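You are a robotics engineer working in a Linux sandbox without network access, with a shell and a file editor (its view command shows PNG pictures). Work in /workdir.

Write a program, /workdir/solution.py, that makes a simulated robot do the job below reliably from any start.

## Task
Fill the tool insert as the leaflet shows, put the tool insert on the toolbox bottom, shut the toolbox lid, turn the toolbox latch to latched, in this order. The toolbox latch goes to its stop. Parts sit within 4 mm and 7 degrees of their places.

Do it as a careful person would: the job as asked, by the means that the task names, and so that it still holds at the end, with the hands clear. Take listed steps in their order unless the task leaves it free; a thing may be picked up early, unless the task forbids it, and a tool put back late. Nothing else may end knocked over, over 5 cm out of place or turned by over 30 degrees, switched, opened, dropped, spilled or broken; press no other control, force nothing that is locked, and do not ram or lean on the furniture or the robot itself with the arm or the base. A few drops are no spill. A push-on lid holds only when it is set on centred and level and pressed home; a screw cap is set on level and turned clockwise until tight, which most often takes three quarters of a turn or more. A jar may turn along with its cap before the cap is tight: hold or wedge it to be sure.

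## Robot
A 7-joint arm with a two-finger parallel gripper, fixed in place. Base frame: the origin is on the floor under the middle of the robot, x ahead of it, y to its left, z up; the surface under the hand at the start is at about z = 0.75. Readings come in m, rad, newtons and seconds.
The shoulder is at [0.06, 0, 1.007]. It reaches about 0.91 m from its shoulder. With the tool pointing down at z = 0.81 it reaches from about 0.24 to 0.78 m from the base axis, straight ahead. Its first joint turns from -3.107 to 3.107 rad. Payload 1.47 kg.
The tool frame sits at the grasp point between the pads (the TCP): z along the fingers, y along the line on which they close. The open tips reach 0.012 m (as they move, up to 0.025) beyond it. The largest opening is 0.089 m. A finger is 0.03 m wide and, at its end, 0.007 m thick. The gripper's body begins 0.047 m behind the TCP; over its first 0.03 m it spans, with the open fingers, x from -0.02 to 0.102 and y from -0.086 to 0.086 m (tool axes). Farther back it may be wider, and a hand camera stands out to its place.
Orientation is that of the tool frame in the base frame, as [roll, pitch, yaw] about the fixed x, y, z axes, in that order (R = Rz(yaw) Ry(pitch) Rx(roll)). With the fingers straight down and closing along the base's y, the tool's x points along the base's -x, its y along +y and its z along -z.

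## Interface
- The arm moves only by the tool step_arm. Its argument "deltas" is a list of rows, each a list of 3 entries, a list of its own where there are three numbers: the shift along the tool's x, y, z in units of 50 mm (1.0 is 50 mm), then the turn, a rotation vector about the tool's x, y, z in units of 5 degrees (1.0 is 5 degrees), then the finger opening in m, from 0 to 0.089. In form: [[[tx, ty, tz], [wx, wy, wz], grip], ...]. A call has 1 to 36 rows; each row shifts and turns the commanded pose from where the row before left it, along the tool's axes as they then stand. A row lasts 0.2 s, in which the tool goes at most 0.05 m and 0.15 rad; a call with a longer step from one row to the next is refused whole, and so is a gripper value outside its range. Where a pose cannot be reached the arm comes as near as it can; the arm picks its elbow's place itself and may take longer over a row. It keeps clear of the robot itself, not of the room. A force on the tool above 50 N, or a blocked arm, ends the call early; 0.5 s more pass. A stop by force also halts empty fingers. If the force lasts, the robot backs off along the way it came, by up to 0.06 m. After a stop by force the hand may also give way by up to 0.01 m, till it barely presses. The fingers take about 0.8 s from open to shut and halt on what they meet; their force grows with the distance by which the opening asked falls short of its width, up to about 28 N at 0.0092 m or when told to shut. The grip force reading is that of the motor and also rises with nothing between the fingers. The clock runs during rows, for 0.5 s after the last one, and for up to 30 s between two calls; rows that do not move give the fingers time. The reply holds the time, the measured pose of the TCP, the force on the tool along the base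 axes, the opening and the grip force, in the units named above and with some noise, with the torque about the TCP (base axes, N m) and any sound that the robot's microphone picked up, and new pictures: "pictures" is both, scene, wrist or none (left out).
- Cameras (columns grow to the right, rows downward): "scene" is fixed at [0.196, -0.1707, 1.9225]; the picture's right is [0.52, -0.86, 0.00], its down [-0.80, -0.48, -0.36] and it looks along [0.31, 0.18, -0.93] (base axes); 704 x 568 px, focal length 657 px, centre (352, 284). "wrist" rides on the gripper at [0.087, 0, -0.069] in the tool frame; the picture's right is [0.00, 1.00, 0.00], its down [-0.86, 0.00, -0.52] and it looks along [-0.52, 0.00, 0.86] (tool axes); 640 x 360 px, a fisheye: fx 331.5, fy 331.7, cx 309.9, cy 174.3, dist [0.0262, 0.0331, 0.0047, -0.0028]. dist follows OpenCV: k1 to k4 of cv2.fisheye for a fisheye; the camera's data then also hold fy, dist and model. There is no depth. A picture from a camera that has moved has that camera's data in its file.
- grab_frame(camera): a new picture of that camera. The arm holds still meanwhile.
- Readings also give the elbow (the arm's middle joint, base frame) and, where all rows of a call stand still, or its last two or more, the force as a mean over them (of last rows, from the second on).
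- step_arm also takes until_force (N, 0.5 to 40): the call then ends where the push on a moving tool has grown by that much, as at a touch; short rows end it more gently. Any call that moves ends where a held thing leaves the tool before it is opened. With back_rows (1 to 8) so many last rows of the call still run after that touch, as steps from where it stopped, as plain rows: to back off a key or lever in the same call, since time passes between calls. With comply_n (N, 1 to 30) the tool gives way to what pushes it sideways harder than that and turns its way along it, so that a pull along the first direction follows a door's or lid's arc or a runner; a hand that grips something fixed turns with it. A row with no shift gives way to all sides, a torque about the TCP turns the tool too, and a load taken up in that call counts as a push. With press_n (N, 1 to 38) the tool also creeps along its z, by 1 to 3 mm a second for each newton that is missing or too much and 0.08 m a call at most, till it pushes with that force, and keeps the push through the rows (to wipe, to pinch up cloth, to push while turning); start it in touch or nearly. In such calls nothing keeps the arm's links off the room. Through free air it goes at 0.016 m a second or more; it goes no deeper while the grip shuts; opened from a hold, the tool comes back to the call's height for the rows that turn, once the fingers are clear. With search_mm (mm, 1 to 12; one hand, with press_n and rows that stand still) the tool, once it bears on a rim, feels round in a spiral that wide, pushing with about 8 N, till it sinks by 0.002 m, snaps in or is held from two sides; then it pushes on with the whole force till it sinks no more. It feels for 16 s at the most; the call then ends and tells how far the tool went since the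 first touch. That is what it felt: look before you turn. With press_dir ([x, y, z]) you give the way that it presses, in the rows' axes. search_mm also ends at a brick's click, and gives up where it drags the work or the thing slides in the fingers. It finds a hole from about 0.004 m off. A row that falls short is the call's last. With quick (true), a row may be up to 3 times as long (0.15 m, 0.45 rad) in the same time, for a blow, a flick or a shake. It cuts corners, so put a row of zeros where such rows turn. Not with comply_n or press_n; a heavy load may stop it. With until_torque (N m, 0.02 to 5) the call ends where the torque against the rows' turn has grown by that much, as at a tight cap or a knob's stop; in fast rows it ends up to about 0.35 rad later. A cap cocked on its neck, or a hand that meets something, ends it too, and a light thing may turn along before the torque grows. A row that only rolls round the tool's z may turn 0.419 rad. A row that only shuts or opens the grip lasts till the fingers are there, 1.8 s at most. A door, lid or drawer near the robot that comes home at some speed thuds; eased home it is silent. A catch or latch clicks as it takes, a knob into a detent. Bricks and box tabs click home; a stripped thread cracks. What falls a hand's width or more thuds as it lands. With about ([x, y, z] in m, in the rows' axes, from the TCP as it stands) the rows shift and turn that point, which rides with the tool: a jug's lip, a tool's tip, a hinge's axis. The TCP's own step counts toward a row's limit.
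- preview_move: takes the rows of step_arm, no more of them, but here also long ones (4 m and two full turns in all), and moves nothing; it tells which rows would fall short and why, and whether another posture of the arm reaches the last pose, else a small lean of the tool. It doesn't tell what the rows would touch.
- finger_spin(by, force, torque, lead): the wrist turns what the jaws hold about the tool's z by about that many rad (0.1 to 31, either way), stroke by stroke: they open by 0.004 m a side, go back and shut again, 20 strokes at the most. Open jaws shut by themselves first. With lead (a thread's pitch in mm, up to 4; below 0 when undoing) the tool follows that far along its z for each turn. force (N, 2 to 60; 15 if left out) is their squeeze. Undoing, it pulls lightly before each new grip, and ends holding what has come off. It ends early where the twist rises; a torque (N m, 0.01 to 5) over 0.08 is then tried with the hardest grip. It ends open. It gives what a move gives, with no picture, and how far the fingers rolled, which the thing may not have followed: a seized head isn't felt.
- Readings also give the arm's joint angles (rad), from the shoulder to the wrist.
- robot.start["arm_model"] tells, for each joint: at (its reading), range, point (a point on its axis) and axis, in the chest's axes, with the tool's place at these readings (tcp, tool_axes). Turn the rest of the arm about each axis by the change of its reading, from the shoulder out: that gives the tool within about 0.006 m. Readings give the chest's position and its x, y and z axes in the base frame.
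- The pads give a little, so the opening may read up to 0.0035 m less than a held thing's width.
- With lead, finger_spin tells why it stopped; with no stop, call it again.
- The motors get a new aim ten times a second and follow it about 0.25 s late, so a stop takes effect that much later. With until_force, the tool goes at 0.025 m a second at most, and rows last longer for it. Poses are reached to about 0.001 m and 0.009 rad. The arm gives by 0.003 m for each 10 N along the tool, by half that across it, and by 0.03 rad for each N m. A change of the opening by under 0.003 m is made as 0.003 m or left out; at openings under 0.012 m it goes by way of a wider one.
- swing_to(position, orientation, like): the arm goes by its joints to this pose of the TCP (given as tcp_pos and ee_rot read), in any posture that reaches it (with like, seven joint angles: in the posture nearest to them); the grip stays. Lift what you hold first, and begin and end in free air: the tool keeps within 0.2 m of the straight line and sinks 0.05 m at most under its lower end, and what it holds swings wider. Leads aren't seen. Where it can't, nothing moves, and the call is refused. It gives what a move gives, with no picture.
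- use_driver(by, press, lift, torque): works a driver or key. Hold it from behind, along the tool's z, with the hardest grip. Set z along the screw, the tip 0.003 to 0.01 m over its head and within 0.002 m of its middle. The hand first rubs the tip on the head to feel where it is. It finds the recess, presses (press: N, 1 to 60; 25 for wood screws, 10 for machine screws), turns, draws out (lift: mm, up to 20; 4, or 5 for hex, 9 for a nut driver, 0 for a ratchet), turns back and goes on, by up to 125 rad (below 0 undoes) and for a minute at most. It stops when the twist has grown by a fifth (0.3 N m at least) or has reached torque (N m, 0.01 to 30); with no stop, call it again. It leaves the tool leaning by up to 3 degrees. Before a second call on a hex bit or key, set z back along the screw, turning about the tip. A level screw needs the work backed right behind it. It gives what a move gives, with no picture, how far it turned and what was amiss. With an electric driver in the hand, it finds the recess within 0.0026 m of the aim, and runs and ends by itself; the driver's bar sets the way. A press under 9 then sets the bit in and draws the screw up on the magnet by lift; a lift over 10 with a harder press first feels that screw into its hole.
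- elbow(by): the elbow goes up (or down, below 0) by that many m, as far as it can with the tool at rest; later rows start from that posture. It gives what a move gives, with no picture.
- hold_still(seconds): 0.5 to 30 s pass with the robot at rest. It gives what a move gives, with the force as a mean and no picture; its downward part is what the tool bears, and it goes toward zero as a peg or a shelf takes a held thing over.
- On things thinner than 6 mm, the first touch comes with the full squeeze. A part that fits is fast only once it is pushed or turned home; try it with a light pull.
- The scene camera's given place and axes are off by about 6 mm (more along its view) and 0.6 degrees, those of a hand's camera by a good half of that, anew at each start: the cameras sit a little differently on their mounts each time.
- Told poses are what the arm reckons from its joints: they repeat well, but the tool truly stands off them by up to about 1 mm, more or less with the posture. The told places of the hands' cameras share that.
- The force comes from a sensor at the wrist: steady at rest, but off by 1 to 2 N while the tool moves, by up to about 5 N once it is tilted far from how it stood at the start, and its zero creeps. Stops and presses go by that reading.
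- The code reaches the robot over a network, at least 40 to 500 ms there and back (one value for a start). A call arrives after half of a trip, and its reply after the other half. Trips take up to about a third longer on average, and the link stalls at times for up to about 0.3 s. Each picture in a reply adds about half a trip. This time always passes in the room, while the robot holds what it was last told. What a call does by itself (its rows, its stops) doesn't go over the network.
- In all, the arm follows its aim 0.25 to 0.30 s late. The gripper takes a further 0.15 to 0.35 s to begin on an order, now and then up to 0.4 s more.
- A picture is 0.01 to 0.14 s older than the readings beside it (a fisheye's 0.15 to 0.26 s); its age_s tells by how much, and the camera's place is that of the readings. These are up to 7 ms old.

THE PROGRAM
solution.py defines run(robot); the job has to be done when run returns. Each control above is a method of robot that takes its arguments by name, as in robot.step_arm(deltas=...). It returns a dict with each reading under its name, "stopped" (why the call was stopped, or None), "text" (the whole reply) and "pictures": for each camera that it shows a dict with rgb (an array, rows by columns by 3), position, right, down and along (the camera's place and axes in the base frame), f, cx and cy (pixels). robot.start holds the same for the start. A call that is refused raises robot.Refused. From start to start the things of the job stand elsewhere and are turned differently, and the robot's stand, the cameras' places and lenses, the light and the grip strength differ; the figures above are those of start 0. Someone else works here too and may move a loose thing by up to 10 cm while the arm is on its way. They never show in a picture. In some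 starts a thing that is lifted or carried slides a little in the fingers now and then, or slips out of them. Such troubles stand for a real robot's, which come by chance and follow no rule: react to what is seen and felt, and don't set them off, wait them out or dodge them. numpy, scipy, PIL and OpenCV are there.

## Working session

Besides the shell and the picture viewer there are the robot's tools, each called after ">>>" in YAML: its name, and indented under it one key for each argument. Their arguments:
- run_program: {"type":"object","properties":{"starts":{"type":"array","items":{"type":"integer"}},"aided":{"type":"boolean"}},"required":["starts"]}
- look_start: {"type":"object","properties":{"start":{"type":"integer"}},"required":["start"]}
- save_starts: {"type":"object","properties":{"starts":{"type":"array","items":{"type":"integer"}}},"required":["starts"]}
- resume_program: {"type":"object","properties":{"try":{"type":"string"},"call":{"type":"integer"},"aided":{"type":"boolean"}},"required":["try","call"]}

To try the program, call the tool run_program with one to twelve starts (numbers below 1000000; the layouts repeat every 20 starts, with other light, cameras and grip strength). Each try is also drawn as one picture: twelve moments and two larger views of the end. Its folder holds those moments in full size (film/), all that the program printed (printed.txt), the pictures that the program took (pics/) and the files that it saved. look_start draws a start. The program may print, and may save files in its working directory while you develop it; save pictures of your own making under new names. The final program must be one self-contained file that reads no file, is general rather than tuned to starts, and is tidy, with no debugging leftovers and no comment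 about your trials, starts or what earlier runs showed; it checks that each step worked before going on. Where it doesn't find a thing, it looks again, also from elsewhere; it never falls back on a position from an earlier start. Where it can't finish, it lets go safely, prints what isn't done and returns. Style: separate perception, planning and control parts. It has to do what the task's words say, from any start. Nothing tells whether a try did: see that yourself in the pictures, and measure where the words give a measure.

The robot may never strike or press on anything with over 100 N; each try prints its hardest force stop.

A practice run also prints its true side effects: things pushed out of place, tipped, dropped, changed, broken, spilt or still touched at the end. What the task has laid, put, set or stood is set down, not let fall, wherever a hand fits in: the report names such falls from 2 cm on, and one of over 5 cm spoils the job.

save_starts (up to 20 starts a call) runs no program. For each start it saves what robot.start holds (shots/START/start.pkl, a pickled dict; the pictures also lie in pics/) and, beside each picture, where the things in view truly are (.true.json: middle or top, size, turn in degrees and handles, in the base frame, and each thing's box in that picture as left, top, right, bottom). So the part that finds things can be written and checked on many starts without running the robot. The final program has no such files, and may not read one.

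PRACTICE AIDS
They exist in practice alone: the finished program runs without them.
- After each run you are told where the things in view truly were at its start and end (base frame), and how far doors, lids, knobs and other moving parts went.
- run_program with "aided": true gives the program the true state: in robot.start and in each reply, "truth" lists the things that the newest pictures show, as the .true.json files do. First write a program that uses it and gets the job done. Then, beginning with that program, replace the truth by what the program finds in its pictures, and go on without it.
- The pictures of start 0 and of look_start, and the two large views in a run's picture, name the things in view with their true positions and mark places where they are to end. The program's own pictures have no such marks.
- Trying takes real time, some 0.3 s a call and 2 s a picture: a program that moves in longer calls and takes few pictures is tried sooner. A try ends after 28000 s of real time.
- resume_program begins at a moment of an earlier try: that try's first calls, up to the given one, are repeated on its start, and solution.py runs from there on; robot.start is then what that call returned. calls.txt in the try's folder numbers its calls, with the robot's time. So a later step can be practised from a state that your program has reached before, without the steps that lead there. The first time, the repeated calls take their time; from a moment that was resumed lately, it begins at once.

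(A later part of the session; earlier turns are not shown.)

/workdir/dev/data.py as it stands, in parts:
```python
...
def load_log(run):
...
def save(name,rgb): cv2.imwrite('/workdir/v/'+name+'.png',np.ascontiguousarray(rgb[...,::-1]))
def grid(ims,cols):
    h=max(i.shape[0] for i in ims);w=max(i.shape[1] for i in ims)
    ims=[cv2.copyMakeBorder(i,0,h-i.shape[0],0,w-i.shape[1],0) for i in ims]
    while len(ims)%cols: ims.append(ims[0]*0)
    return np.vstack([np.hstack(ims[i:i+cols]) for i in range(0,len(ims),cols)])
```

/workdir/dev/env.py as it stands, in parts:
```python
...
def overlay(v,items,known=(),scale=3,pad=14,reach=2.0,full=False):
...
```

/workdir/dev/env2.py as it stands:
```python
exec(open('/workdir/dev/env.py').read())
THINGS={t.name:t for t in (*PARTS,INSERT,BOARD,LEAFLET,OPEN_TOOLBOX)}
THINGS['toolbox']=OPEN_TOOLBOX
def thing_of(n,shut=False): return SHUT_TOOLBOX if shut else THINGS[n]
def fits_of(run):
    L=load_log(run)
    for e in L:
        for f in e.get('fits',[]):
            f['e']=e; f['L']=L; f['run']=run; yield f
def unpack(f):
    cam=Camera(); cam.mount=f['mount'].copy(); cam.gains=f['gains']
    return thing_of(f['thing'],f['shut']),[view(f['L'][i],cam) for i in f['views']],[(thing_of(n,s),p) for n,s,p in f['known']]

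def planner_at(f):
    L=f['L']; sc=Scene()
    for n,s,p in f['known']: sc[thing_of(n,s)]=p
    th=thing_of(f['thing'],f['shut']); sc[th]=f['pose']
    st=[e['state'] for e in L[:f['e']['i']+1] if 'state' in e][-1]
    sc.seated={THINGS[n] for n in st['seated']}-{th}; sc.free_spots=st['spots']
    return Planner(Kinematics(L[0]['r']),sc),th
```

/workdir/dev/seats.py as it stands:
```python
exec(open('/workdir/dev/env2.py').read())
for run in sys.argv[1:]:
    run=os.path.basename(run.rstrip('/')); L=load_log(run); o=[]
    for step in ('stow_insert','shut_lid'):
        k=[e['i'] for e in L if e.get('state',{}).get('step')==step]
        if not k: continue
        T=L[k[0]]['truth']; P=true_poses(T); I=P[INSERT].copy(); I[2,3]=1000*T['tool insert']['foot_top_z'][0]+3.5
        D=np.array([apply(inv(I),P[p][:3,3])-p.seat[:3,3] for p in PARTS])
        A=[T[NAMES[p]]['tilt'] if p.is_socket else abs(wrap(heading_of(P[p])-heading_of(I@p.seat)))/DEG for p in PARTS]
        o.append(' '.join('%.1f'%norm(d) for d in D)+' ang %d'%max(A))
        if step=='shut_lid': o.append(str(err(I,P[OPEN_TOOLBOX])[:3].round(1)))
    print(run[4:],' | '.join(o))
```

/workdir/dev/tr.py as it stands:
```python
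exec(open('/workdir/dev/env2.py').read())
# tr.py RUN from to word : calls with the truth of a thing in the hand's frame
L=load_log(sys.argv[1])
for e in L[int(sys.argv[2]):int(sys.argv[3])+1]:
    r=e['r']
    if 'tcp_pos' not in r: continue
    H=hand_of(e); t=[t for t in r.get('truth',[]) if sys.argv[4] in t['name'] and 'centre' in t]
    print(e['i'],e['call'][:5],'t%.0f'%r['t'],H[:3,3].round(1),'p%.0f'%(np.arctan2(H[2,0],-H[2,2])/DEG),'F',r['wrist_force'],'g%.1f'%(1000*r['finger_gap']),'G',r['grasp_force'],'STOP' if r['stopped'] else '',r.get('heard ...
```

>>> run_program:
  starts: [82,84,87,88,91,92,95,98,99,102,119,115]
  aided: true

```text
start 82: the program ran to its end; ended at 1031 s after 404 calls; force stops 0; side effects: none; picture: runs/024_start82/film.png
truly, at the start (base frame, m): tool insert middle [0.527, 0.045, 0.782], turned 90.0 degrees; big cross-head screwdriver middle [0.502, -0.182, 0.76], turned -93.0 degrees; mains tester screwdriver middle [0.574, -0.19, 0.756], turned -73.0 degrees; slim flat screwdriver middle [0.459, -0.279, 0.755], turned 94.0 degrees; slim cross-head screwdriver middle [0.585, -0.398, 0.755], turned 35.0 degrees; red wrench socket middle [0.698, 0.055, 0.771], turned -90.0 degrees; yellow wrench socket middle [0.656, 0.046, 0.771], turned -173.0 degrees; green wrench socket middle [0.719, 0.009, 0.771], turned 134.0 degrees; white wrench socket middle [0.623, 0.022, 0.771], turned -10.0 degrees; purple wrench socket middle [0.74, 0.102, 0.758], turned 91.0 degrees; pink wrench socket middle [0.673, 0.085, 0.771], turned 21.0 degrees; toolbox bottom top [0.589, 0.385, 0.754], turned -100.0 degrees; toolbox lid middle [0.732, 0.359, 0.897], turned to 120.0 degrees (shut 0.0, open 120.0); toolbox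 latch middle [0.524, 0.396, 0.81], turned to 160.0 degrees (shut 0.0, open 160.0); tester flag label middle [0.56, -0.214, 0.754], turned to 4.0 degrees (shut 0.0, open 170.0)
truly, at the end (base frame, m): toolbox lid middle [0.601, 0.382, 0.871], turned to -0.0 degrees (shut 0.0, open 120.0); toolbox latch middle [0.521, 0.397, 0.846], turned to -0.0 degrees (shut 0.0, open 160.0); toolbox handle middle [0.63, 0.377, 0.88], turned to -0.0 degrees (shut 0.0, open 90.0); toolbox middle [0.598, 0.383, 0.797], turned -100.0 degrees
truly, parts that move: toolbox lid turns from 0 (shut) to 120 (open) degrees: 120 at the start, -0 to 120 on the way, -0 at the end; toolbox latch turns from 0 (shut) to 160 (open) degrees: 160 at the start, -0 to 160 on the way, -0 at the end; tester flag label turns from 0 (shut) to 170 (open) degrees: 4 at the start, -4.3 to 4.1 on the way, -3.9 at the end; right tray link turns from 0 (shut) to 120 (open) degrees: 120 at the start, -0 to 120 on the way, -0 at the end; toolbox tray turns from 0 (shut) to 120 (open) degrees: 120 at the start, -0 to 120 on the way, -0 at the end; left tray link turns from 0 (shut) to 120 (open) degrees: 120 at the start, -0 to 120 on the way, -0 at the end; toolbox handle turns from 0 (shut) to 90 (open) degrees: -0 at the start, -0 to -0 on the way, -0 at the end
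Done.

start 84: the program ran to its end; ended at 1054 s after 392 calls; force stops 0; side effects: none; picture: runs/024_start84/film.png
truly, at the start (base frame, m): tool insert middle [0.484, -0.34, 0.782], turned -129.0 degrees; big cross-head screwdriver middle [0.28, -0.447, 0.76], turned -100.0 degrees; mains tester screwdriver middle [0.435, -0.524, 0.756], turned -133.0 degrees; slim flat screwdriver middle [0.321, -0.581, 0.755], turned 49.0 degrees; slim cross-head screwdriver middle [0.123, -0.643, 0.755], turned -34.0 degrees; red wrench socket middle [0.603, -0.455, 0.771], turned -135.0 degrees; yellow wrench socket middle [0.586, -0.37, 0.771], turned -71.0 degrees; green wrench socket middle [0.571, -0.487, 0.771], turned -135.0 degrees; white wrench socket middle [0.552, -0.463, 0.771], turned 27.0 degrees; purple wrench socket middle [0.586, -0.428, 0.771], turned 139.0 degrees; pink wrench socket middle [0.547, -0.404, 0.771], turned 140.0 degrees; toolbox bottom top [0.731, -0.156, 0.754], turned -136.0 degrees; toolbox lid middle [0.833, -0.26, 0.897], turned to 120.0 degrees (shut 0.0, open 120.0); toolbox latch middle [0.685, -0.108, 0.81], turned to 160.0 degrees (shut 0.0, open 160.0); right tray link middle [0.674, -0.284, 0.851], turned to 120.0 degrees (shut 0.0, open 120.0)
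truly, at the end (base frame, m): toolbox lid middle [0.737, -0.165, 0.871], turned to -0.0 degrees (shut 0.0, open 120.0); toolbox latch middle [0.681, -0.106, 0.846], turned to -0.0 degrees (shut 0.0, open 160.0); toolbox handle middle [0.757, -0.186, 0.88], turned to -0.0 degrees (shut 0.0, open 90.0); toolbox middle [0.735, -0.163, 0.797], turned -136.0 degrees
truly, parts that move: toolbox lid turns from 0 (shut) to 120 (open) degrees: 120 at the start, -0 to 120 on the way, -0 at the end; toolbox latch turns from 0 (shut) to 160 (open) degrees: 160 at the start, -0 to 160 on the way, -0 at the end; right tray link turns from 0 (shut) to 120 (open) degrees: 120 at the start, -0 to 120 on the way, -0 at the end; toolbox tray turns from 0 (shut) to 120 (open) degrees: 120 at the start, -0 to 120 on the way, -0 at the end; tester flag label turns from 0 (shut) to 170 (open) degrees: 4 at the start, -6.8 to 4.1 on the way, -6.3 at the end; left tray link turns from 0 (shut) to 120 (open) degrees: 120 at the start, -0 to 120 on the way, -0 at the end; toolbox handle turns from 0 (shut) to 90 (open) degrees: -0 at the start, -0 to -0 on the way, -0 at the end
Done.

start 87: the program ran to its end; ended at 1269 s after 479 calls; force stops 0; side effects: none; picture: runs/024_start87/film.png
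truly, at the start (base frame, m): tool insert middle [0.596, -0.009, 0.782], turned -92.0 degrees; big cross-head screwdriver middle [0.515, -0.226, 0.76], turned -79.0 degrees; mains tester screwdriver middle [0.664, -0.268, 0.756], turned -40.0 degrees; slim flat screwdriver middle [0.535, -0.403, 0.755], turned 77.0 degrees; slim cross-head screwdriver middle [0.674, -0.452, 0.755], turned 71.0 degrees; red wrench socket middle [0.763, -0.005, 0.771], turned -124.0 degrees; yellow wrench socket middle [0.692, 0.051, 0.771], turned -90.0 degrees; green wrench socket middle [0.748, -0.041, 0.771], turned -90.0 degrees; white wrench socket middle [0.692, -0.041, 0.771], turned -90.0 degrees; purple wrench socket middle [0.748, 0.051, 0.771], turned -90.0 degrees; pink wrench socket middle [0.706, 0.021, 0.771], turned -3.0 degrees; toolbox bottom top [0.627, 0.292, 0.754], turned -107.0 degrees; toolbox lid middle [0.767, 0.251, 0.897], turned to 120.0 degrees (shut 0.0, open 120.0); toolbox latch middle [0.564, 0.311, 0.81], turned to 160.0 degrees (shut 0.0, open 160.0); right tray link middle [0.641, 0.153, 0.851], turned to 120.0 degrees (shut 0.0, open 120.0)
truly, at the end (base frame, m): toolbox lid middle [0.643, 0.286, 0.871], turned to -0.0 degrees (shut 0.0, open 120.0); toolbox latch middle [0.565, 0.31, 0.846], turned to -0.0 degrees (shut 0.0, open 160.0); toolbox handle middle [0.67, 0.278, 0.88], turned to -0.0 degrees (shut 0.0, open 90.0); toolbox middle [0.64, 0.287, 0.797], turned -107.0 degrees
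truly, parts that move: toolbox lid turns from 0 (shut) to 120 (open) degrees: 120 at the start, -0 to 120 on the way, -0 at the end; toolbox latch turns from 0 (shut) to 160 (open) degrees: 160 at the start, -0 to 160 on the way, -0 at the end; right tray link turns from 0 (shut) to 120 (open) degrees: 120 at the start, -0 to 120 on the way, -0 at the end; toolbox tray turns from 0 (shut) to 120 (open) degrees: 120 at the start, -0 to 120 on the way, -0 at the end; tester flag label turns from 0 (shut) to 170 (open) degrees: 4 at the start, -9.8 to 4.1 on the way, -9.2 at the end; left tray link turns from 0 (shut) to 120 (open) degrees: 120 at the start, -0 to 120 on the way, -0 at the end; toolbox handle turns from 0 (shut) to 90 (open) degrees: -0 at the start, -0 to -0 on the way, -0 at the end
Setback: the white socket didn't go down over its peg
Setback: the white socket didn't go down over its peg
Setback: the tool insert isn't where it was
Done.

start 88: the program ran to its end; ended at 1060 s after 408 calls; force stops 0; side effects: none; picture: runs/024_start88/film.png
truly, at the start (base frame, m): tool insert middle [0.507, 0.008, 0.782], turned 70.0 degrees; big cross-head screwdriver middle [0.482, -0.221, 0.76], turned -68.0 degrees; mains tester screwdriver middle [0.618, -0.229, 0.756], turned -28.0 degrees; slim flat screwdriver middle [0.523, -0.359, 0.755], turned 173.0 degrees; slim cross-head screwdriver middle [0.515, -0.453, 0.755], turned 25.0 degrees; red wrench socket middle [0.717, -0.012, 0.771], turned 11.0 degrees; yellow wrench socket middle [0.672, 0.014, 0.771], turned 174.0 degrees; green wrench socket middle [0.63, 0.054, 0.771], turned -55.0 degrees; white wrench socket middle [0.642, -0.041, 0.771], turned -90.0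 degrees; purple wrench socket middle [0.698, 0.051, 0.771], turned -90.0 degrees; pink wrench socket middle [0.642, 0.005, 0.771], turned -90.0 degrees; toolbox bottom top [0.548, 0.338, 0.754], turned -68.0 degrees; toolbox lid middle [0.683, 0.393, 0.897], turned to 120.0 degrees (shut 0.0, open 120.0); toolbox latch middle [0.487, 0.312, 0.81], turned to 160.0 degrees (shut 0.0, open 160.0); right tray link middle [0.647, 0.237, 0.851], turned to 120.0 degrees (shut 0.0, open 120.0); toolbox tray middle [0.634, 0.377, 0.866], turned to 120.0 degrees (shut 0.0, open 120.0)
truly, at the end (base frame, m): toolbox lid middle [0.586, 0.335, 0.871], turned to -0.0 degrees (shut 0.0, open 120.0); toolbox latch middle [0.511, 0.303, 0.846], turned to -0.0 degrees (shut 0.0, open 160.0); toolbox handle middle [0.613, 0.346, 0.88], turned to -0.0 degrees (shut 0.0, open 90.0); toolbox middle [0.583, 0.334, 0.797], turned -67.0 degrees; socket board middle [0.67, 0.005, 0.754], turned -90.0 degrees
truly, parts that move: toolbox lid turns from 0 (shut) to 120 (open) degrees: 120 at the start, -0 to 120 on the way, -0 at the end; toolbox latch turns from 0 (shut) to 160 (open) degrees: 160 at the start, -0 to 160 on the way, -0 at the end; right tray link turns from 0 (shut) to 120 (open) degrees: 120 at the start, 120 to 120 on the way, 120 at the end; toolbox tray turns from 0 (shut) to 120 (open) degrees: 120 at the start, -0 to 120 on the way, -0 at the end; tester flag label turns from 0 (shut) to 170 (open) degrees: 4 at the start, -6.9 to 4.1 on the way, -6.3 at the end; left tray link turns from 0 (shut) to 120 (open) degrees: 120 at the start, -0 to 120 on the way, -0 at the end; toolbox handle turns from 0 (shut) to 90 (open) degrees: -0 at the start, -0 to -0 on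 the way, -0 at the end
Setback: the hand was stopped on its way
Done.

start 91: the program ran to its end; ended at 1013 s after 392 calls; force stops 0; side effects: none; picture: runs/024_start91/film.png
truly, at the start (base frame, m): tool insert middle [0.525, 0.104, 0.782], turned -84.0 degrees; big cross-head screwdriver middle [0.464, -0.12, 0.76], turned -72.0 degrees; mains tester screwdriver middle [0.605, -0.099, 0.756], turned -32.0 degrees; slim flat screwdriver middle [0.611, -0.269, 0.755], turned 93.0 degrees; slim cross-head screwdriver middle [0.611, -0.386, 0.755], turned 12.0 degrees; red wrench socket middle [0.698, 0.105, 0.771], turned -90.0 degrees; yellow wrench socket middle [0.642, 0.151, 0.771], turned -90.0 degrees; green wrench socket middle [0.687, 0.07, 0.771], turned -72.0 degrees; white wrench socket middle [0.642, 0.059, 0.771], turned -90.0 degrees; purple wrench socket middle [0.698, 0.151, 0.771], turned -90.0 degrees; pink wrench socket middle [0.642, 0.105, 0.771], turned -90.0 degrees; toolbox bottom top [0.559, 0.421, 0.754], turned -114.0 degrees; toolbox lid middle [0.693, 0.363, 0.897], turned to 120.0 degrees (shut 0.0, open 120.0); toolbox latch middle [0.499, 0.448, 0.81], turned to 160.0 degrees (shut 0.0, open 160.0)
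truly, at the end (base frame, m): toolbox lid middle [0.571, 0.412, 0.871], turned to -0.0 degrees (shut 0.0, open 120.0); toolbox latch middle [0.497, 0.445, 0.846], turned to -0.0 degrees (shut 0.0, open 160.0); toolbox handle middle [0.598, 0.4, 0.88], turned to -0.0 degrees (shut 0.0, open 90.0); toolbox middle [0.568, 0.413, 0.797], turned -114.0 degrees
truly, parts that move: toolbox lid turns from 0 (shut) to 120 (open) degrees: 120 at the start, -0 to 120 on the way, -0 at the end; toolbox latch turns from 0 (shut) to 160 (open) degrees: 160 at the start, -0 to 160 on the way, -0 at the end; right tray link turns from 0 (shut) to 120 (open) degrees: 120 at the start, -0 to 120 on the way, -0 at the end; toolbox tray turns from 0 (shut) to 120 (open) degrees: 120 at the start, -0 to 120 on the way, -0 at the end; tester flag label turns from 0 (shut) to 170 (open) degrees: 4 at the start, -11.3 to 4.1 on the way, -10.9 at the end; toolbox handle turns from 0 (shut) to 90 (open) degrees: 0.1 at the start, -0 to 0.1 on the way, -0 at the end; left tray link turns from 0 (shut) to 120 (open) degrees: 120 at the start, 120 to 120 on the way, 120 at the end
Done.

start 92: the program ran to its end; ended at 1010 s after 370 calls; force stops 0; side effects: none; picture: runs/024_start92/film.png
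truly, at the start (base frame, m): tool insert middle [0.579, 0.015, 0.782], turned -95.0 degrees; big cross-head screwdriver middle [0.52, -0.216, 0.76], turned -81.0 degrees; mains tester screwdriver middle [0.612, -0.207, 0.756], turned -70.0 degrees; slim flat screwdriver middle [0.528, -0.403, 0.755], turned 87.0 degrees; slim cross-head screwdriver middle [0.619, -0.437, 0.755], turned 63.0 degrees; red wrench socket middle [0.726, 0.003, 0.771], turned -3.0 degrees; yellow wrench socket middle [0.692, 0.051, 0.771], turned -90.0 degrees; green wrench socket middle [0.748, -0.041, 0.771], turned -90.0 degrees; white wrench socket middle [0.672, 0.011, 0.771], turned -75.0 degrees; purple wrench socket middle [0.748, 0.051, 0.771], turned -90.0 degrees; pink wrench socket middle [0.763, 0.017, 0.771], turned 25.0 degrees; toolbox bottom top [0.637, 0.342, 0.754], turned -109.0 degrees; toolbox lid middle [0.775, 0.294, 0.897], turned to 120.0 degrees (shut 0.0, open 120.0); toolbox latch middle [0.575, 0.364, 0.81], turned to 160.0 degrees (shut 0.0, open 160.0); right tray link middle [0.644, 0.202, 0.851], turned to 120.0 degrees (shut 0.0, open 120.0)
truly, at the end (base frame, m): toolbox lid middle [0.651, 0.34, 0.871], turned to -0.0 degrees (shut 0.0, open 120.0); toolbox latch middle [0.574, 0.368, 0.846], turned to -0.0 degrees (shut 0.0, open 160.0); toolbox handle middle [0.678, 0.331, 0.88], turned to -0.0 degrees (shut 0.0, open 90.0); toolbox middle [0.648, 0.342, 0.797], turned -110.0 degrees
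truly, parts that move: toolbox lid turns from 0 (shut) to 120 (open) degrees: 120 at the start, -0 to 120 on the way, -0 at the end; toolbox latch turns from 0 (shut) to 160 (open) degrees: 160 at the start, -0 to 160 on the way, -0 at the end; right tray link turns from 0 (shut) to 120 (open) degrees: 120 at the start, -0 to 120 on the way, -0 at the end; toolbox tray turns from 0 (shut) to 120 (open) degrees: 120 at the start, -0 to 120 on the way, -0 at the end; tester flag label turns from 0 (shut) to 170 (open) degrees: 4 at the start, -5.6 to 4.1 on the way, -5.1 at the end; left tray link turns from 0 (shut) to 120 (open) degrees: 120 at the start, 120 to 120 on the way, 120 at the end; toolbox handle turns from 0 (shut) to 90 (open) degrees: -0 at the start, -0 to -0 on the way, -0 at the end
Done.

start 95: the program ran to its end; ended at 1023 s after 377 calls; force stops 0; side effects: none; picture: runs/024_start95/film.png
truly, at the start (base frame, m): tool insert middle [0.544, 0.023, 0.782], turned -91.0 degrees; big cross-head screwdriver middle [0.504, -0.223, 0.76], turned -88.0 degrees; mains tester screwdriver middle [0.628, -0.178, 0.756], turned -65.0 degrees; slim flat screwdriver middle [0.451, -0.328, 0.755], turned 97.0 degrees; slim cross-head screwdriver middle [0.501, -0.464, 0.755], turned 20.0 degrees; red wrench socket middle [0.698, 0.005, 0.771], turned -90.0 degrees; yellow wrench socket middle [0.642, 0.051, 0.771], turned -90.0 degrees; green wrench socket middle [0.698, -0.041, 0.771], turned -90.0 degrees; white wrench socket middle [0.642, -0.041, 0.771], turned -90.0 degrees; purple wrench socket middle [0.698, 0.051, 0.771], turned -90.0 degrees; pink wrench socket middle [0.642, 0.005, 0.771], turned -90.0 degrees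; toolbox bottom top [0.59, 0.335, 0.754], turned -75.0 degrees; toolbox lid middle [0.732, 0.372, 0.897], turned to 120.0 degrees (shut 0.0, open 120.0); toolbox latch middle [0.526, 0.319, 0.81], turned to 160.0 degrees (shut 0.0, open 160.0)
truly, at the end (base frame, m): toolbox lid middle [0.601, 0.339, 0.871], turned to -0.0 degrees (shut 0.0, open 120.0); toolbox latch middle [0.522, 0.319, 0.846], turned to -0.0 degrees (shut 0.0, open 160.0); toolbox handle middle [0.629, 0.346, 0.88], turned to -0.0 degrees (shut 0.0, open 90.0); toolbox middle [0.597, 0.338, 0.797], turned -76.0 degrees; socket board middle [0.67, 0.005, 0.754], turned -90.0 degrees
truly, parts that move: toolbox lid turns from 0 (shut) to 120 (open) degrees: 120 at the start, -0 to 120 on the way, -0 at the end; toolbox latch turns from 0 (shut) to 160 (open) degrees: 160 at the start, -0 to 160 on the way, -0 at the end; right tray link turns from 0 (shut) to 120 (open) degrees: 120 at the start, -0 to 120 on the way, -0 at the end; toolbox tray turns from 0 (shut) to 120 (open) degrees: 120 at the start, -0 to 120 on the way, -0 at the end; tester flag label turns from 0 (shut) to 170 (open) degrees: 4 at the start, -5.5 to 4.1 on the way, -5.1 at the end; left tray link turns from 0 (shut) to 120 (open) degrees: 120 at the start, 120 to 120 on the way, 120 at the end; toolbox handle turns from 0 (shut) to 90 (open) degrees: -0 at the start, -0 to -0 on the way, -0 at the end
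Setback: the views of the tool insert don't agree
Done.

start 98: the program ran to its end; ended at 975 s after 366 calls; force stops 0; side effects: none; picture: runs/024_start98/film.png
truly, at the start (base frame, m): tool insert middle [0.53, -0.063, 0.782], turned -37.0 degrees; big cross-head screwdriver middle [0.523, -0.28, 0.76], turned -84.0 degrees; mains tester screwdriver middle [0.679, -0.33, 0.756], turned -41.0 degrees; slim flat screwdriver middle [0.607, -0.465, 0.755], turned 32.0 degrees; slim cross-head screwdriver middle [0.589, -0.528, 0.755], turned 20.0 degrees; red wrench socket middle [0.737, -0.042, 0.771], turned 108.0 degrees; yellow wrench socket middle [0.674, 0.005, 0.771], turned -58.0 degrees; green wrench socket middle [0.745, -0.077, 0.771], turned -92.0 degrees; white wrench socket middle [0.689, -0.075, 0.771], turned -92.0 degrees; purple wrench socket middle [0.738, 0.001, 0.771], turned -144.0 degrees; pink wrench socket middle [0.691, -0.029, 0.771], turned -92.0 degrees; toolbox bottom top [0.603, 0.295, 0.754], turned -73.0 degrees; toolbox lid middle [0.743, 0.337, 0.897], turned to 120.0 degrees (shut 0.0, open 120.0); toolbox latch middle [0.54, 0.275, 0.81], turned to 160.0 degrees (shut 0.0, open 160.0)
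truly, at the end (base frame, m): toolbox lid middle [0.616, 0.295, 0.871], turned to -0.0 degrees (shut 0.0, open 120.0); toolbox latch middle [0.539, 0.271, 0.846], turned to -0.0 degrees (shut 0.0, open 160.0); toolbox handle middle [0.644, 0.304, 0.88], turned to -0.0 degrees (shut 0.0, open 90.0); toolbox middle [0.613, 0.294, 0.797], turned -73.0 degrees; socket board middle [0.719, -0.03, 0.754], turned -92.0 degrees
truly, parts that move: toolbox lid turns from 0 (shut) to 120 (open) degrees: 120 at the start, -0 to 120 on the way, -0 at the end; toolbox latch turns from 0 (shut) to 160 (open) degrees: 160 at the start, -0 to 160 on the way, -0 at the end; toolbox tray turns from 0 (shut) to 120 (open) degrees: 120 at the start, -0 to 120 on the way, -0 at the end; right tray link turns from 0 (shut) to 120 (open) degrees: 120 at the start, -0 to 120 on the way, -0 at the end; tester flag label turns from 0 (shut) to 170 (open) degrees: 4 at the start, -4.1 to 4.1 on the way, -3.7 at the end; left tray link turns from 0 (shut) to 120 (open) degrees: 120 at the start, -0 to 120 on the way, -0 at the end; toolbox handle turns from 0 (shut) to 90 (open) degrees: -0 at the start, -0 to -0 on the way, -0 at the end
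Done.

start 99: the program ran to its end; ended at 1138 s after 429 calls; force stops 0; side effects: none; picture: runs/024_start99/film.png
truly, at the start (base frame, m): tool insert middle [0.585, -0.029, 0.782], turned -90.0 degrees; big cross-head screwdriver middle [0.518, -0.246, 0.76], turned -58.0 degrees; mains tester screwdriver middle [0.672, -0.228, 0.756], turned -67.0 degrees; slim flat screwdriver middle [0.654, -0.358, 0.755], turned -22.0 degrees; slim cross-head screwdriver middle [0.577, -0.507, 0.755], turned 2.0 degrees; red wrench socket middle [0.671, -0.083, 0.771], turned 169.0 degrees; yellow wrench socket middle [0.692, 0.001, 0.771], turned -90.0 degrees; green wrench socket middle [0.748, -0.091, 0.771], turned -90.0 degrees; white wrench socket middle [0.707, -0.083, 0.771], turned 32.0 degrees; purple wrench socket middle [0.748, 0.001, 0.771], turned -90.0 degrees; pink wrench socket middle [0.651, -0.046, 0.759], turned 89.0 degrees; toolbox bottom top [0.623, 0.271, 0.754], turned -99.0 degrees; toolbox lid middle [0.767, 0.248, 0.897], turned to 120.0 degrees (shut 0.0, open 120.0); toolbox latch middle [0.558, 0.282, 0.81], turned to 160.0 degrees (shut 0.0, open 160.0)
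truly, at the end (base frame, m): toolbox lid middle [0.635, 0.276, 0.871], turned to -0.0 degrees (shut 0.0, open 120.0); toolbox latch middle [0.554, 0.288, 0.846], turned to -0.0 degrees (shut 0.0, open 160.0); toolbox handle middle [0.663, 0.271, 0.88], turned to -0.0 degrees (shut 0.0, open 90.0); toolbox middle [0.631, 0.276, 0.797], turned -99.0 degrees
truly, parts that move: toolbox lid turns from 0 (shut) to 120 (open) degrees: 120 at the start, -0 to 120 on the way, -0 at the end; toolbox latch turns from 0 (shut) to 160 (open) degrees: 160 at the start, -0 to 160 on the way, -0 at the end; toolbox tray turns from 0 (shut) to 120 (open) degrees: 120 at the start, -0 to 120 on the way, -0 at the end; right tray link turns from 0 (shut) to 120 (open) degrees: 120 at the start, -0 to 120 on the way, -0 at the end; tester flag label turns from 0 (shut) to 170 (open) degrees: 4 at the start, -4.9 to 4.1 on the way, -4.5 at the end; left tray link turns from 0 (shut) to 120 (open) degrees: 120 at the start, 120 to 120 on the way, 120 at the end; toolbox handle turns from 0 (shut) to 90 (open) degrees: -0 at the start, -0 to -0 on the way, -0 at the end
Setback: the green socket isn't where it was
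Done.

start 102: the program ran to its end; ended at 1122 s after 435 calls; force stops 0; side effects: none; picture: runs/024_start102/film.png
truly, at the start (base frame, m): tool insert middle [0.527, 0.045, 0.782], turned 90.0 degrees; big cross-head screwdriver middle [0.502, -0.182, 0.76], turned -93.0 degrees; mains tester screwdriver middle [0.574, -0.19, 0.756], turned -73.0 degrees; slim flat screwdriver middle [0.459, -0.279, 0.755], turned 94.0 degrees; slim cross-head screwdriver middle [0.585, -0.398, 0.755], turned 35.0 degrees; red wrench socket middle [0.698, 0.055, 0.771], turned -90.0 degrees; yellow wrench socket middle [0.656, 0.046, 0.771], turned -173.0 degrees; green wrench socket middle [0.719, 0.009, 0.771], turned 134.0 degrees; white wrench socket middle [0.623, 0.022, 0.771], turned -10.0 degrees; purple wrench socket middle [0.74, 0.102, 0.758], turned 91.0 degrees; pink wrench socket middle [0.673, 0.085, 0.771], turned 21.0 degrees; toolbox bottom top [0.589, 0.385, 0.754], turned -100.0 degrees; toolbox lid middle [0.732, 0.359, 0.897], turned to 120.0 degrees (shut 0.0, open 120.0); toolbox latch middle [0.524, 0.396, 0.81], turned to 160.0 degrees (shut 0.0, open 160.0); right tray link middle [0.618, 0.247, 0.851], turned to 120.0 degrees (shut 0.0, open 120.0); toolbox tray middle [0.682, 0.372, 0.866], turned to 120.0 degrees (shut 0.0, open 120.0)
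truly, at the end (base frame, m): toolbox lid middle [0.603, 0.375, 0.871], turned to -0.0 degrees (shut 0.0, open 120.0); toolbox latch middle [0.523, 0.39, 0.846], turned to -0.0 degrees (shut 0.0, open 160.0); toolbox handle middle [0.631, 0.37, 0.88], turned to -0.0 degrees (shut 0.0, open 90.0); toolbox middle [0.6, 0.376, 0.797], turned -101.0 degrees
truly, parts that move: toolbox lid turns from 0 (shut) to 120 (open) degrees: 120 at the start, -0 to 120 on the way, -0 at the end; toolbox latch turns from 0 (shut) to 160 (open) degrees: 160 at the start, -0 to 160 on the way, -0 at the end; right tray link turns from 0 (shut) to 120 (open) degrees: 120 at the start, -0 to 120 on the way, -0 at the end; toolbox tray turns from 0 (shut) to 120 (open) degrees: 120 at the start, -0 to 120 on the way, -0 at the end; tester flag label turns from 0 (shut) to 170 (open) degrees: 4 at the start, -21.1 to 4.1 on the way, -20.7 at the end; left tray link turns from 0 (shut) to 120 (open) degrees: 120 at the start, -0 to 120 on the way, -0 at the end; toolbox handle turns from 0 (shut) to 90 (open) degrees: -0 at the start, -0 to -0 on the way, -0 at the end
Done.

start 119: the program ran to its end; ended at 840 s after 350 calls; force stops 0; side effects: none; picture: runs/024_start119/film.png
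truly, at the start (base frame, m): tool insert middle [0.585, -0.029, 0.782], turned -90.0 degrees; big cross-head screwdriver middle [0.517, -0.246, 0.76], turned -58.0 degrees; mains tester screwdriver middle [0.672, -0.228, 0.756], turned -67.0 degrees; slim flat screwdriver middle [0.654, -0.358, 0.755], turned -22.0 degrees; slim cross-head screwdriver middle [0.577, -0.507, 0.755], turned 2.0 degrees; red wrench socket middle [0.671, -0.083, 0.771], turned 169.0 degrees; yellow wrench socket middle [0.692, 0.001, 0.771], turned -90.0 degrees; green wrench socket middle [0.748, -0.091, 0.771], turned -90.0 degrees; white wrench socket middle [0.707, -0.083, 0.771], turned 32.0 degrees; purple wrench socket middle [0.748, 0.001, 0.771], turned -90.0 degrees; pink wrench socket middle [0.651, -0.046, 0.759], turned 89.0 degrees; toolbox bottom top [0.623, 0.271, 0.754], turned -99.0 degrees; toolbox lid middle [0.767, 0.247, 0.897], turned to 120.0 degrees (shut 0.0, open 120.0); toolbox latch middle [0.558, 0.281, 0.81], turned to 160.0 degrees (shut 0.0, open 160.0)
truly, at the end (base frame, m): tool insert middle [0.587, -0.028, 0.782], turned -91.0 degrees; big cross-head screwdriver middle [0.554, 0.002, 0.77], turned -91.0 degrees; mains tester screwdriver middle [0.584, -0.007, 0.769], turned 89.0 degrees; slim flat screwdriver middle [0.606, 0.014, 0.768], turned -91.0 degrees; slim cross-head screwdriver middle [0.442, -0.177, 0.755], turned 65.0 degrees; red wrench socket middle [0.655, -0.088, 0.756], turned 93.0 degrees; yellow wrench socket middle [0.586, -0.097, 0.766], turned 170.0 degrees; green wrench socket middle [0.553, -0.097, 0.766], turned 85.0 degrees; white wrench socket middle [0.474, -0.347, 0.762], turned 66.0 degrees; purple wrench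 socket middle [0.748, 0.001, 0.771], turned -90.0 degrees; pink wrench socket middle [0.424, 0.208, 0.759], turned 31.0 degrees; toolbox bottom top [0.623, 0.271, 0.754], turned -99.0 degrees; toolbox lid middle [0.767, 0.247, 0.897], turned to 120.0 degrees (shut 0.0, open 120.0); toolbox latch middle [0.558, 0.281, 0.81], turned to 160.0 degrees (shut 0.0, open 160.0); socket board middle [0.72, -0.045, 0.754], turned -90.0 degrees; tester flag label middle [0.604, 0.011, 0.77], turned to -2.8 degrees (shut 0.0, open 170.0)
truly, parts that move: toolbox lid turns from 0 (shut) to 120 (open) degrees: 120 at the start, 120 to 120 on the way, 120 at the end; toolbox latch turns from 0 (shut) to 160 (open) degrees: 160 at the start, 160 to 160 on the way, 160 at the end; toolbox tray turns from 0 (shut) to 120 (open) degrees: 120 at the start, 120 to 120 on the way, 120 at the end; right tray link turns from 0 (shut) to 120 (open) degrees: 120 at the start, 120 to 120 on the way, 120 at the end; tester flag label turns from 0 (shut) to 170 (open) degrees: 4 at the start, -2.9 to 4.2 on the way, -2.8 at the end
Setback: the slim cross-head screwdriver slipped out of the fingers
Setback: the fingers have no room
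Setback: the fingers have no room
Setback: the fingers have no room
Setback: the fingers have no room
Setback: the fingers have no room
Setback: the fingers have no room
Setback: the fingers have no room
Setback: the fingers have no room
Setback: the fingers have no room
Not done: filling the tool insert, putting the insert into the toolbox, shutting the lid, latching the toolbox (the fingers have no room).

start 115: the program ran to its end; ended at 1164 s after 416 calls; force stops 0; side effects: none; picture: runs/024_start115/film.png
truly, at the start (base frame, m): tool insert middle [0.544, 0.023, 0.782], turned -91.0 degrees; big cross-head screwdriver middle [0.504, -0.223, 0.76], turned -88.0 degrees; mains tester screwdriver middle [0.628, -0.178, 0.756], turned -65.0 degrees; slim flat screwdriver middle [0.451, -0.328, 0.755], turned 97.0 degrees; slim cross-head screwdriver middle [0.501, -0.464, 0.755], turned 20.0 degrees; red wrench socket middle [0.698, 0.005, 0.771], turned -90.0 degrees; yellow wrench socket middle [0.642, 0.051, 0.771], turned -90.0 degrees; green wrench socket middle [0.698, -0.041, 0.771], turned -90.0 degrees; white wrench socket middle [0.642, -0.041, 0.771], turned -90.0 degrees; purple wrench socket middle [0.698, 0.051, 0.771], turned -90.0 degrees; pink wrench socket middle [0.642, 0.005, 0.771], turned -90.0 degrees; toolbox bottom top [0.59, 0.335, 0.754], turned -75.0 degrees; toolbox lid middle [0.732, 0.372, 0.897], turned to 120.0 degrees (shut 0.0, open 120.0); toolbox latch middle [0.526, 0.319, 0.81], turned to 160.0 degrees (shut 0.0, open 160.0)
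truly, at the end (base frame, m): toolbox lid middle [0.605, 0.345, 0.871], turned to -0.0 degrees (shut 0.0, open 120.0); toolbox latch middle [0.526, 0.326, 0.846], turned to -0.0 degrees (shut 0.0, open 160.0); toolbox handle middle [0.633, 0.353, 0.88], turned to -0.0 degrees (shut 0.0, open 90.0); toolbox middle [0.601, 0.345, 0.797], turned -76.0 degrees; socket board middle [0.67, 0.005, 0.754], turned -90.0 degrees
truly, parts that move: toolbox lid turns from 0 (shut) to 120 (open) degrees: 120 at the start, -0 to 120 on the way, -0 at the end; toolbox latch turns from 0 (shut) to 160 (open) degrees: 160 at the start, -0 to 160 on the way, -0 at the end; right tray link turns from 0 (shut) to 120 (open) degrees: 120 at the start, -0 to 120 on the way, -0 at the end; toolbox tray turns from 0 (shut) to 120 (open) degrees: 120 at the start, -0 to 120 on the way, -0 at the end; tester flag label turns from 0 (shut) to 170 (open) degrees: 4 at the start, -5.2 to 4.1 on the way, -4.8 at the end; left tray link turns from 0 (shut) to 120 (open) degrees: 120 at the start, 119.9 to 120 on the way, 119.9 at the end; toolbox handle turns from 0 (shut) to 90 (open) degrees: -0 at the start, -0 to -0 on the way, -0 at the end
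Setback: the views of the tool insert don't agree
Done.
```

```bash
cd /workdir; python dev/seats.py runs/024_* | cut -c1-140; grep -E '^(==|!!)|hex|detect' runs/024_start119/p.txt | grep -v -E '== (find|back_off)' | cut -c1-120 | sed -n '14,110p'
```

```text
start102 1.5 0.7 1.2 1.0 1.6 0.9 0.9 0.8 1.6 0.9 ang 0 | 2.4 1.0 1.3 1.4 0.8 1.3 1.2 1.1 0.9 0.7 ang 0 | [ 1.2 -0.8  6.5]
start115 1.5 1.6 1.1 1.9 0.8 1.2 1.0 0.8 1.1 0.9 ang 0 | 1.5 2.3 1.6 0.9 0.5 0.5 0.5 0.4 1.1 0.5 ang 0 | [2.2 0.4 6.5]
start119 
start82 1.7 1.1 1.7 0.6 0.8 1.0 1.3 1.3 0.8 1.4 ang 0 | 2.4 1.7 2.4 1.4 0.8 0.4 1.1 1.1 1.1 1.4 ang 0 | [ 2.1 -0.6  6.5]
start84 2.5 2.4 1.5 1.2 0.8 0.8 0.8 0.8 0.9 1.1 ang 0 | 3.0 2.3 1.2 0.9 0.7 0.9 0.3 0.9 0.5 0.7 ang 0 | [2.1 0.7 6.5]
start87 2.2 1.7 1.0 1.9 1.0 0.8 1.1 1.0 0.8 1.1 ang 0 | 2.8 1.9 1.7 1.8 0.6 0.5 0.7 1.0 0.9 0.6 ang 0 | [1.9 0.6 6.5]
start88 1.6 2.3 1.8 2.0 1.0 1.3 1.1 1.2 1.2 1.2 ang 0 | 1.6 1.9 1.8 1.4 0.9 0.4 0.5 0.7 1.1 0.8 ang 0 | [ 1.9 -0.7  6.5]
start91 1.7 1.6 1.3 0.8 1.1 1.3 1.3 1.1 1.2 0.8 ang 0 | 1.9 1.6 0.9 0.7 0.5 0.5 0.4 0.7 0.9 0.4 ang 0 | [ 2.2 -0.1  6.5]
start92 2.3 1.1 1.0 1.2 1.3 1.2 1.5 1.4 1.3 1.1 ang 0 | 2.1 1.6 0.9 1.1 0.8 0.8 0.9 1.0 1.1 1.2 ang 0 | [2.8 1.  6.5]
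start95 1.8 0.6 0.9 0.6 1.0 0.8 0.8 1.3 0.8 0.8 ang 0 | 1.7 1.4 1.5 1.7 1.3 1.3 1.3 1.1 1.1 1.1 ang 0 | [3.2 0.2 6.5]
start98 1.5 1.8 1.9 1.7 0.9 1.5 0.8 0.8 1.5 0.8 ang 0 | 1.5 1.7 1.7 1.2 1.0 1.3 2.0 0.9 1.0 1.4 ang 0 | [ 0.7 -1.2  6.5]
start99 2.1 0.7 1.4 1.4 0.8 0.8 1.1 0.8 0.8 0.8 ang 0 | 1.7 0.8 1.6 2.1 1.4 1.5 0.7 1.3 1.2 0.4 ang 0 | [2.  0.3 6.5]
== fill_insert  @24 
== seat big cross-head screwdriver @24 
== take big cross-head screwdriver  @28 
== put  @37 big cross-head screwdriver
== seat slim flat screwdriver @48 
== take slim flat screwdriver  @52 
== put  @61 slim flat screwdriver
== seat slim cross-head screwdriver @70 
== take slim cross-head screwdriver  @74 
== put  @83 slim cross-head screwdriver
!! SETBACK the slim cross-head screwdriver slipped out of the fingers @84
== seat slim cross-head screwdriver @86 
  detect slim cross [96 93] c0.77 s0.3 [ 636.5 -114.6  761.9] 72/5 1.5s
  detect mains test [94 95] c0.56 s0.2 [ 665.  -226.5  756.5] -95/-2 1.0s
  detect green sock [60 70] c0.40 s0.3 [753.2 -92.6 766.5] -14/0 5.4s
  detect red socket [77 80] c0.88 s0.0 [655.6 -89.6 756. ] -179/0 5.6s
== take slim cross-head screwdriver  @98 
== put  @107 slim cross-head screwdriver
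== seat mains tester @118 
== take mains tester  @122 
== put  @131 mains tester
== seat green socket @142 
  hex green  93/89 0.15
  hex green  93/89 0.07
== take green socket  @146 
== put  @155 green socket
== seat yellow socket @166 
  detect red socket [71 75] c0.82 s0.5 [655.6 -87.1 756. ] -177/0 4.9s
  detect white sock [68] c1.00 s0.0 [706.3 -83.4 771.5] 80/90 1.0s
  hex yellow 8/90 -0.04
  hex yellow 8/90 -0.06
== take yellow socket  @172 
== put  @181 yellow socket
== seat red socket @190 
  hex red so -177/0 0.00
  hex red so 2/0 0.00
== take slim cross-head screwdriver  @198 
== put  @208 slim cross-head screwdriver
== seat red socket @218 
  hex red so 2/0 0.01
  hex red so -177/0 0.00
== take pink socket  @225 
== put  @235 pink socket
== seat red socket @245 
  hex red so 2/0 -0.01
  hex red so -177/0 -0.01
== take white socket  @253 
== put  @262 white socket
== seat red socket @270 
  hex red so 3/0 -0.01
  hex red so -176/0 0.01
!! SETBACK the fingers have no room @276
== seat red socket @278 
  hex red so -176/0 -0.00
  hex red so 3/0 -0.01
!! SETBACK the fingers have no room @284
== seat red socket @286 
  hex red so -176/0 0.01
  hex red so 3/0 -0.00
!! SETBACK the fingers have no room @293
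== seat red socket @295 
  hex red so -176/0 -0.01
  hex red so 3/0 -0.00
!! SETBACK the fingers have no room @302
== seat red socket @304 
  hex red so 2/0 -0.01
  hex red so -177/0 -0.00
!! SETBACK the fingers have no room @310
== seat red socket @312 
  hex red so -177/0 0.00
  hex red so 2/0 -0.01
!! SETBACK the fingers have no room @318
== seat red socket @320 
  hex red so -176/0 0.00
  hex red so 3/0 -0.01
!! SETBACK the fingers have no room @328
== seat red socket @330 
  hex red so -177/0 0.00
  hex red so 2/0 -0.01
!! SETBACK the fingers have no room @338
== seat red socket @340 
  hex red so -176/0 -0.01
  hex red so 3/0 -0.00
!! SETBACK the fingers have no room @348
```

```bash
cd /workdir; cat > /tmp/t4.py <<'E'
exec(open('/workdir/dev/env2.py').read())
L=load_log('024_start119')
ims=[cv2.imread(f) for f in []]
F=[f for f in fits_of('024_start119') if f['thing']=='red socket' and f['who']=='locate' and f['e']['i']>=270][0]
th,V,K=unpack(F)
for v in V: ims.append(overlay(v,[(th,F['pose'])],K,scale=1,full=True))
save('a',grid(ims,2))
print([ (n,p[:3,3].round(1)) for n,s,p in F['known'] if n in('board','tool insert')],F['pose'].round(2))
E
python /tmp/t4.py
```

```text
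[('tool insert', array([587.1, -27. , 753.5])), ('board', array([719.9, -44.2, 750. ]))] [[  1.    -0.05  -0.04 654.98]
 [  0.05   1.    -0.   -87.21]
 [  0.04  -0.     1.   756.22]
 [  0.     0.     0.     1.  ]]
```

View /workdir/v/a.png

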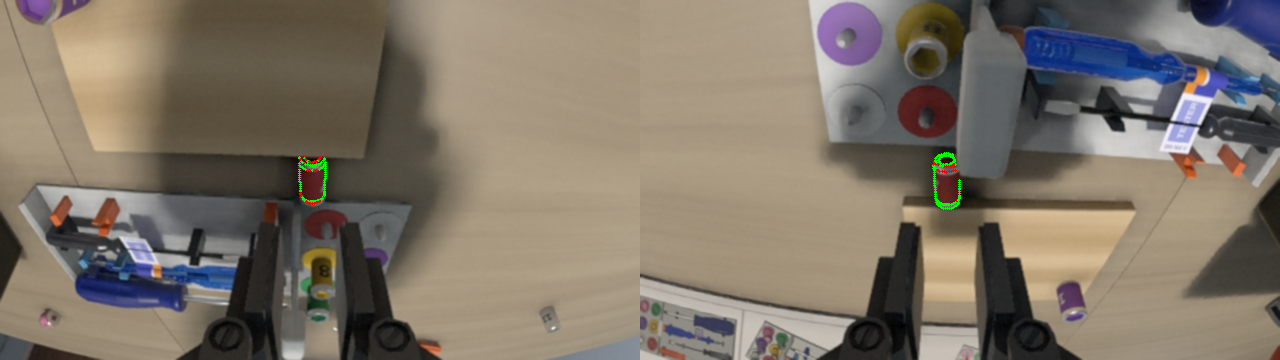

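```bash
cd /workdir; sed -n '/== shut_lid/,$p' runs/024_start88/p.txt | grep -v -E 'preview|swing' | sed -E 's/ q \[[^]]*\]//' | cut -c1-175 | sed -n '5,48p'; echo; n=$(grep -m1 'SETBACK the white' runs/024_start87/p.txt | sed 's/.*@//'); python dev/tr.py 024_start87 $((n-8)) $((n+1)) white | cut -c1-170;  grep -B12 -m1 'SETBACK the white' runs/024_start87/p.txt | grep -v '^   #' | cut -c1-110
```

```text
  fit locate open toolb ok [80 77] c0.71 s1.5 [ 0.4 -0.4 -0.  -0.   0.   0. ]
== lead open toolbox   @318 
   #319 step_ 4  t 875.7 [466.2, 301.8, 998.2] F [-0.25, 0.19, 0.63] g 48.0 0.1   
   #322 step_ 3  t 880.3 [670.8, 384.6, 1025.6] F [-0.27, 0.19, 0.13] g 48.0 0.0 PIC  
  fit keep_up open toolb ok [91] c0.96 s0.0 [-0.2 -1.3  0.   0.  -0.   0.3]
   #323 step_ 14 {'until_force': 5} t 883.9 [696.8, 395.4, 998.4] F [-0.2, 0.2, 0.5] g 48.0 0.1   
   #324 step_ 4  t 885.9 [696.9, 395.6, 998.4] F [-0.13, 0.33, 0.31] g 34.0 17.1   
   #325 step_ 36  t 893.8 [490.5, 310.8, 938.0] F [-1.2, 0.2, 1.5] g 34.0 17.1   
   #326 step_ 20  t 898.4 [472.1, 302.7, 866.5] F [-0.8, 0.4, 2.3] g 34.0 16.5   
   #327 step_ 4  t 900.3 [472.1, 302.7, 865.5] F [-0.17, 0.56, 0.93] g 47.5 0.0   
   #328 step_ 5  t 901.9 [436.1, 287.8, 872.5] F [0.0, 0.0, 0.5] g 47.5 0.0   
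   #332 step_ 3  t 909.0 [440.0, 288.7, 1011.5] F [-0.43, -0.1, 0.66] g 47.5 0.1 PIC  
   #334 step_ 3  t 913.1 [375.4, 262.0, 950.3] F [0.31, -0.06, 0.44] g 47.5 0.0 PIC  
  fit locate shut toolb ok [96 96] c0.82 s1.7 [ 1.7 -2.6 -0.   0.  -0.  -0.8]
== turn_latch  @334 
== find shut toolbox @334 
   #336 step_ 3  t 917.3 [442.2, 288.2, 1011.8] F [-0.76, -0.11, 0.5] g 47.5 0.0 PIC  
   #338 step_ 3  t 921.4 [377.7, 262.3, 950.0] F [-0.49, -0.22, 0.17] g 47.5 0.0 PIC  
  fit locate shut toolb ok [96 96] c0.80 s1.6 [ 0.  0. -0. -0. -0. -0.]
== lead shut toolbox   @338 
   #339 step_ 4  t 923.0 [377.7, 262.3, 950.0] F [-0.48, -0.2, 0.21] g 47.5 0.2   
   #343 step_ 3  t 927.3 [438.3, 287.0, 819.9] F [-0.25, 0.0, 0.5] g 47.5 0.1 PIC  
  fit keep_up shut toolb ok [70] c0.93 s0.0 [ 2.8 -3.7 -0.  -0.   0.   0.3]
   #344 step_ 15 {'until_force': 5} t 931.1 [476.9, 297.5, 807.5] F [-0.6, 0.0, 0.5] g 47.5 0.1   
   #345 step_ 4  t 933.1 [476.6, 297.3, 807.7] F [-0.94, 1.44, 0.58] g 34.8 16.8   
   #346 step_ 20  t 937.9 [469.3, 294.1, 834.8] F [-0.1, -0.6, -3.1] g 34.8 15.8   
   #347 step_ 4  t 939.7 [469.5, 294.8, 836.4] F [-0.18, -0.22, -0.48] g 47.5 0.1   
   #348 step_ 5  t 941.4 [462.8, 291.4, 875.3] F [-0.4, -0.4, 0.5] g 47.5 0.1   
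   #349 step_ 4  t 943.5 [462.8, 291.5, 875.2] F [-0.18, -0.2, 0.58] g 0.0 22.1   
   #353 step_ 3  t 949.9 [419.1, 274.3, 793.0] F [0.05, 0.12, 0.22] g 0.0 21.8 PIC  
  fit keep_up shut toolb ok [72] c0.00 s0.0 [ 5.1 -6.5 -0.  -0.   0.   0.4]
   #354 step_ 9 {'until_force': 8} t 952.5 [466.7, 286.0, 792.7] F [-0.2, -0.2, 0.6] g 0.0 22.7   
   #355 step_ 19  t 956.9 [461.1, 284.1, 825.5] F [-0.2, 0.2, 0.1] g 0.0 22.0   
   #356 step_ 5  t 958.6 [427.3, 269.1, 816.2] F [0.2, 0.3, 0.4] g 0.0 21.5   
== lead shut toolbox   @356 
   #357 step_ 4  t 960.8 [427.0, 270.0, 816.1] F [0.23, 0.33, 0.5] g 48.0 0.0   
   #362 step_ 3  t 967.3 [441.1, 275.4, 864.7] F [-0.18, -0.29, 0.28] g 48.0 0.0 PIC  
  fit keep_up shut toolb ok [67] c0.97 s0.0 [-2.6  4.4 -0.   0.   0.  -0.3]
   #363 step_ 14 {'until_force': 5} t 970.8 [470.3, 287.2, 839.6] F [-0.3, -0.5, 0.1] g 48.0 0.1   
   #364 step_ 4  t 972.9 [469.9, 287.5, 839.6] F [-0.87, 1.0, 0.07] g 34.8 16.4   
   #365 step_ 27  t 979.0 [492.7, 296.7, 864.4] F [-1.3, -0.6, -2.6] g 34.8 16.2   
   #366 step_ 4  t 980.8 [493.5, 297.3, 865.4] F [-0.59, -0.16, 0.0] g 47.5 0.1   
   #367 step_ 5  t 982.5 [494.9, 297.8, 905.3] F [-0.4, -0.3, 0.1] g 47.5 0.0   
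== find shut toolbox @367 

272 step_ t716 [690.6 -42.8 868.6] p-0 F [-0.5, -0.3, -0.1] g16.0 G 27.9   (array([692., -42., 842.]), array([ 1.5, -0.8, 26.6]), 0)
273 swing t720 [ 632.1 -120.3  859.9] p-0 F [-0.5, -0.6, -0.1] g16.0 G 27.5   (array([ 631., -118.,  833.]), array([ 2.4,  0.7, 26.9]), 0)
274 step_ t722 [ 632.  -120.2  859.6] p-0 F [-0.5, -0.6, -0.2] g16.0 G 27.8   (array([ 631., -118.,  833.]), array([ 2.3,  0.7, 26.6]), 0)
275 step_ t725 [ 631.6 -119.8  812.2] p0 F [-0.4, -0.7, -0.2] g16.0 G 27.6   (array([ 631., -118.,  786.]), array([ 1.7,  0.8, 26.2]), 0)
276 step_ t726 [ 631.6 -119.8  812.6] p-0 F [-0.4, -0.6, -0.1] g16.0 G 27.5   (array([ 631., -118.,  786.]), array([ 1.7,  0.7, 26.6]), 0)
277 step_ t729 [ 631.9 -119.6  802.5] p0 F [-1.3, -0.6, 3.2] g16.0 G 27.7   (array([ 631., -118.,  776.]), array([ 1.6,  0.4, 26.5]), 1)
278 step_ t732 [ 631.7 -119.7  802.6] p0 F [-0.7, -0.7, 0.5] g16.0 G 27.8 STOP  (array([ 630., -118.,  776.]), array([ 2.2, -0.2, 26.6]), 1)
279 step_ t733 [ 630.9 -119.   802.7] p0 F [-0.4, -0.8, 0.2] g16.0 G 28.1   (array([ 630., -117.,  776.]), array([ 1.9,  0.6, 26.7]), 1)
280 step_ t738 [ 629.1 -115.3  793.4] p0 F [-0.7, -0.2, 0.7] g16.0 G 28.6 STOP  (array([ 628., -113.,  767.]), array([ 2.2,  0.5, 26.4]), 4)
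281 step_ t742 [ 630.9 -115.2  865.2] p0 F [-0.3, -0.7, 0.0] g16.0 G 27.9   (array([ 630., -113.,  839.]), array([ 2. ,  0.6, 26.2]), 4)
  fit keep_up tool inser ok [95] c0.68 s0.0 [-0.   0.4  0.   0.  -0.  -0.2]
  fit track_i white sock ok [69] c0.40 s0.0 [-0.2 -0.1 -0.2  0.2 -0.4 -0. ]
  fit fit_amo white sock ok [65] c0.41 s0.0 [-0.2 -0.1  0.1  0.1 -1.4 -0.1]
  fit keep_up tool inser ok [89] c0.60 s0.0 [-0.   0.1  0.  -0.  -0.  -0.1]
  fit track_i white sock ok [78] c0.03 s0.0 [ 0.  -0.2  0.3  0.2  0.  -0.1]
  fit fit_amo white sock ok [78] c0.04 s0.0 [-0.2 -0.2  0.1  0.1 -0.7 -0.1]
!! SETBACK the white socket didn't go down over its peg @280
```

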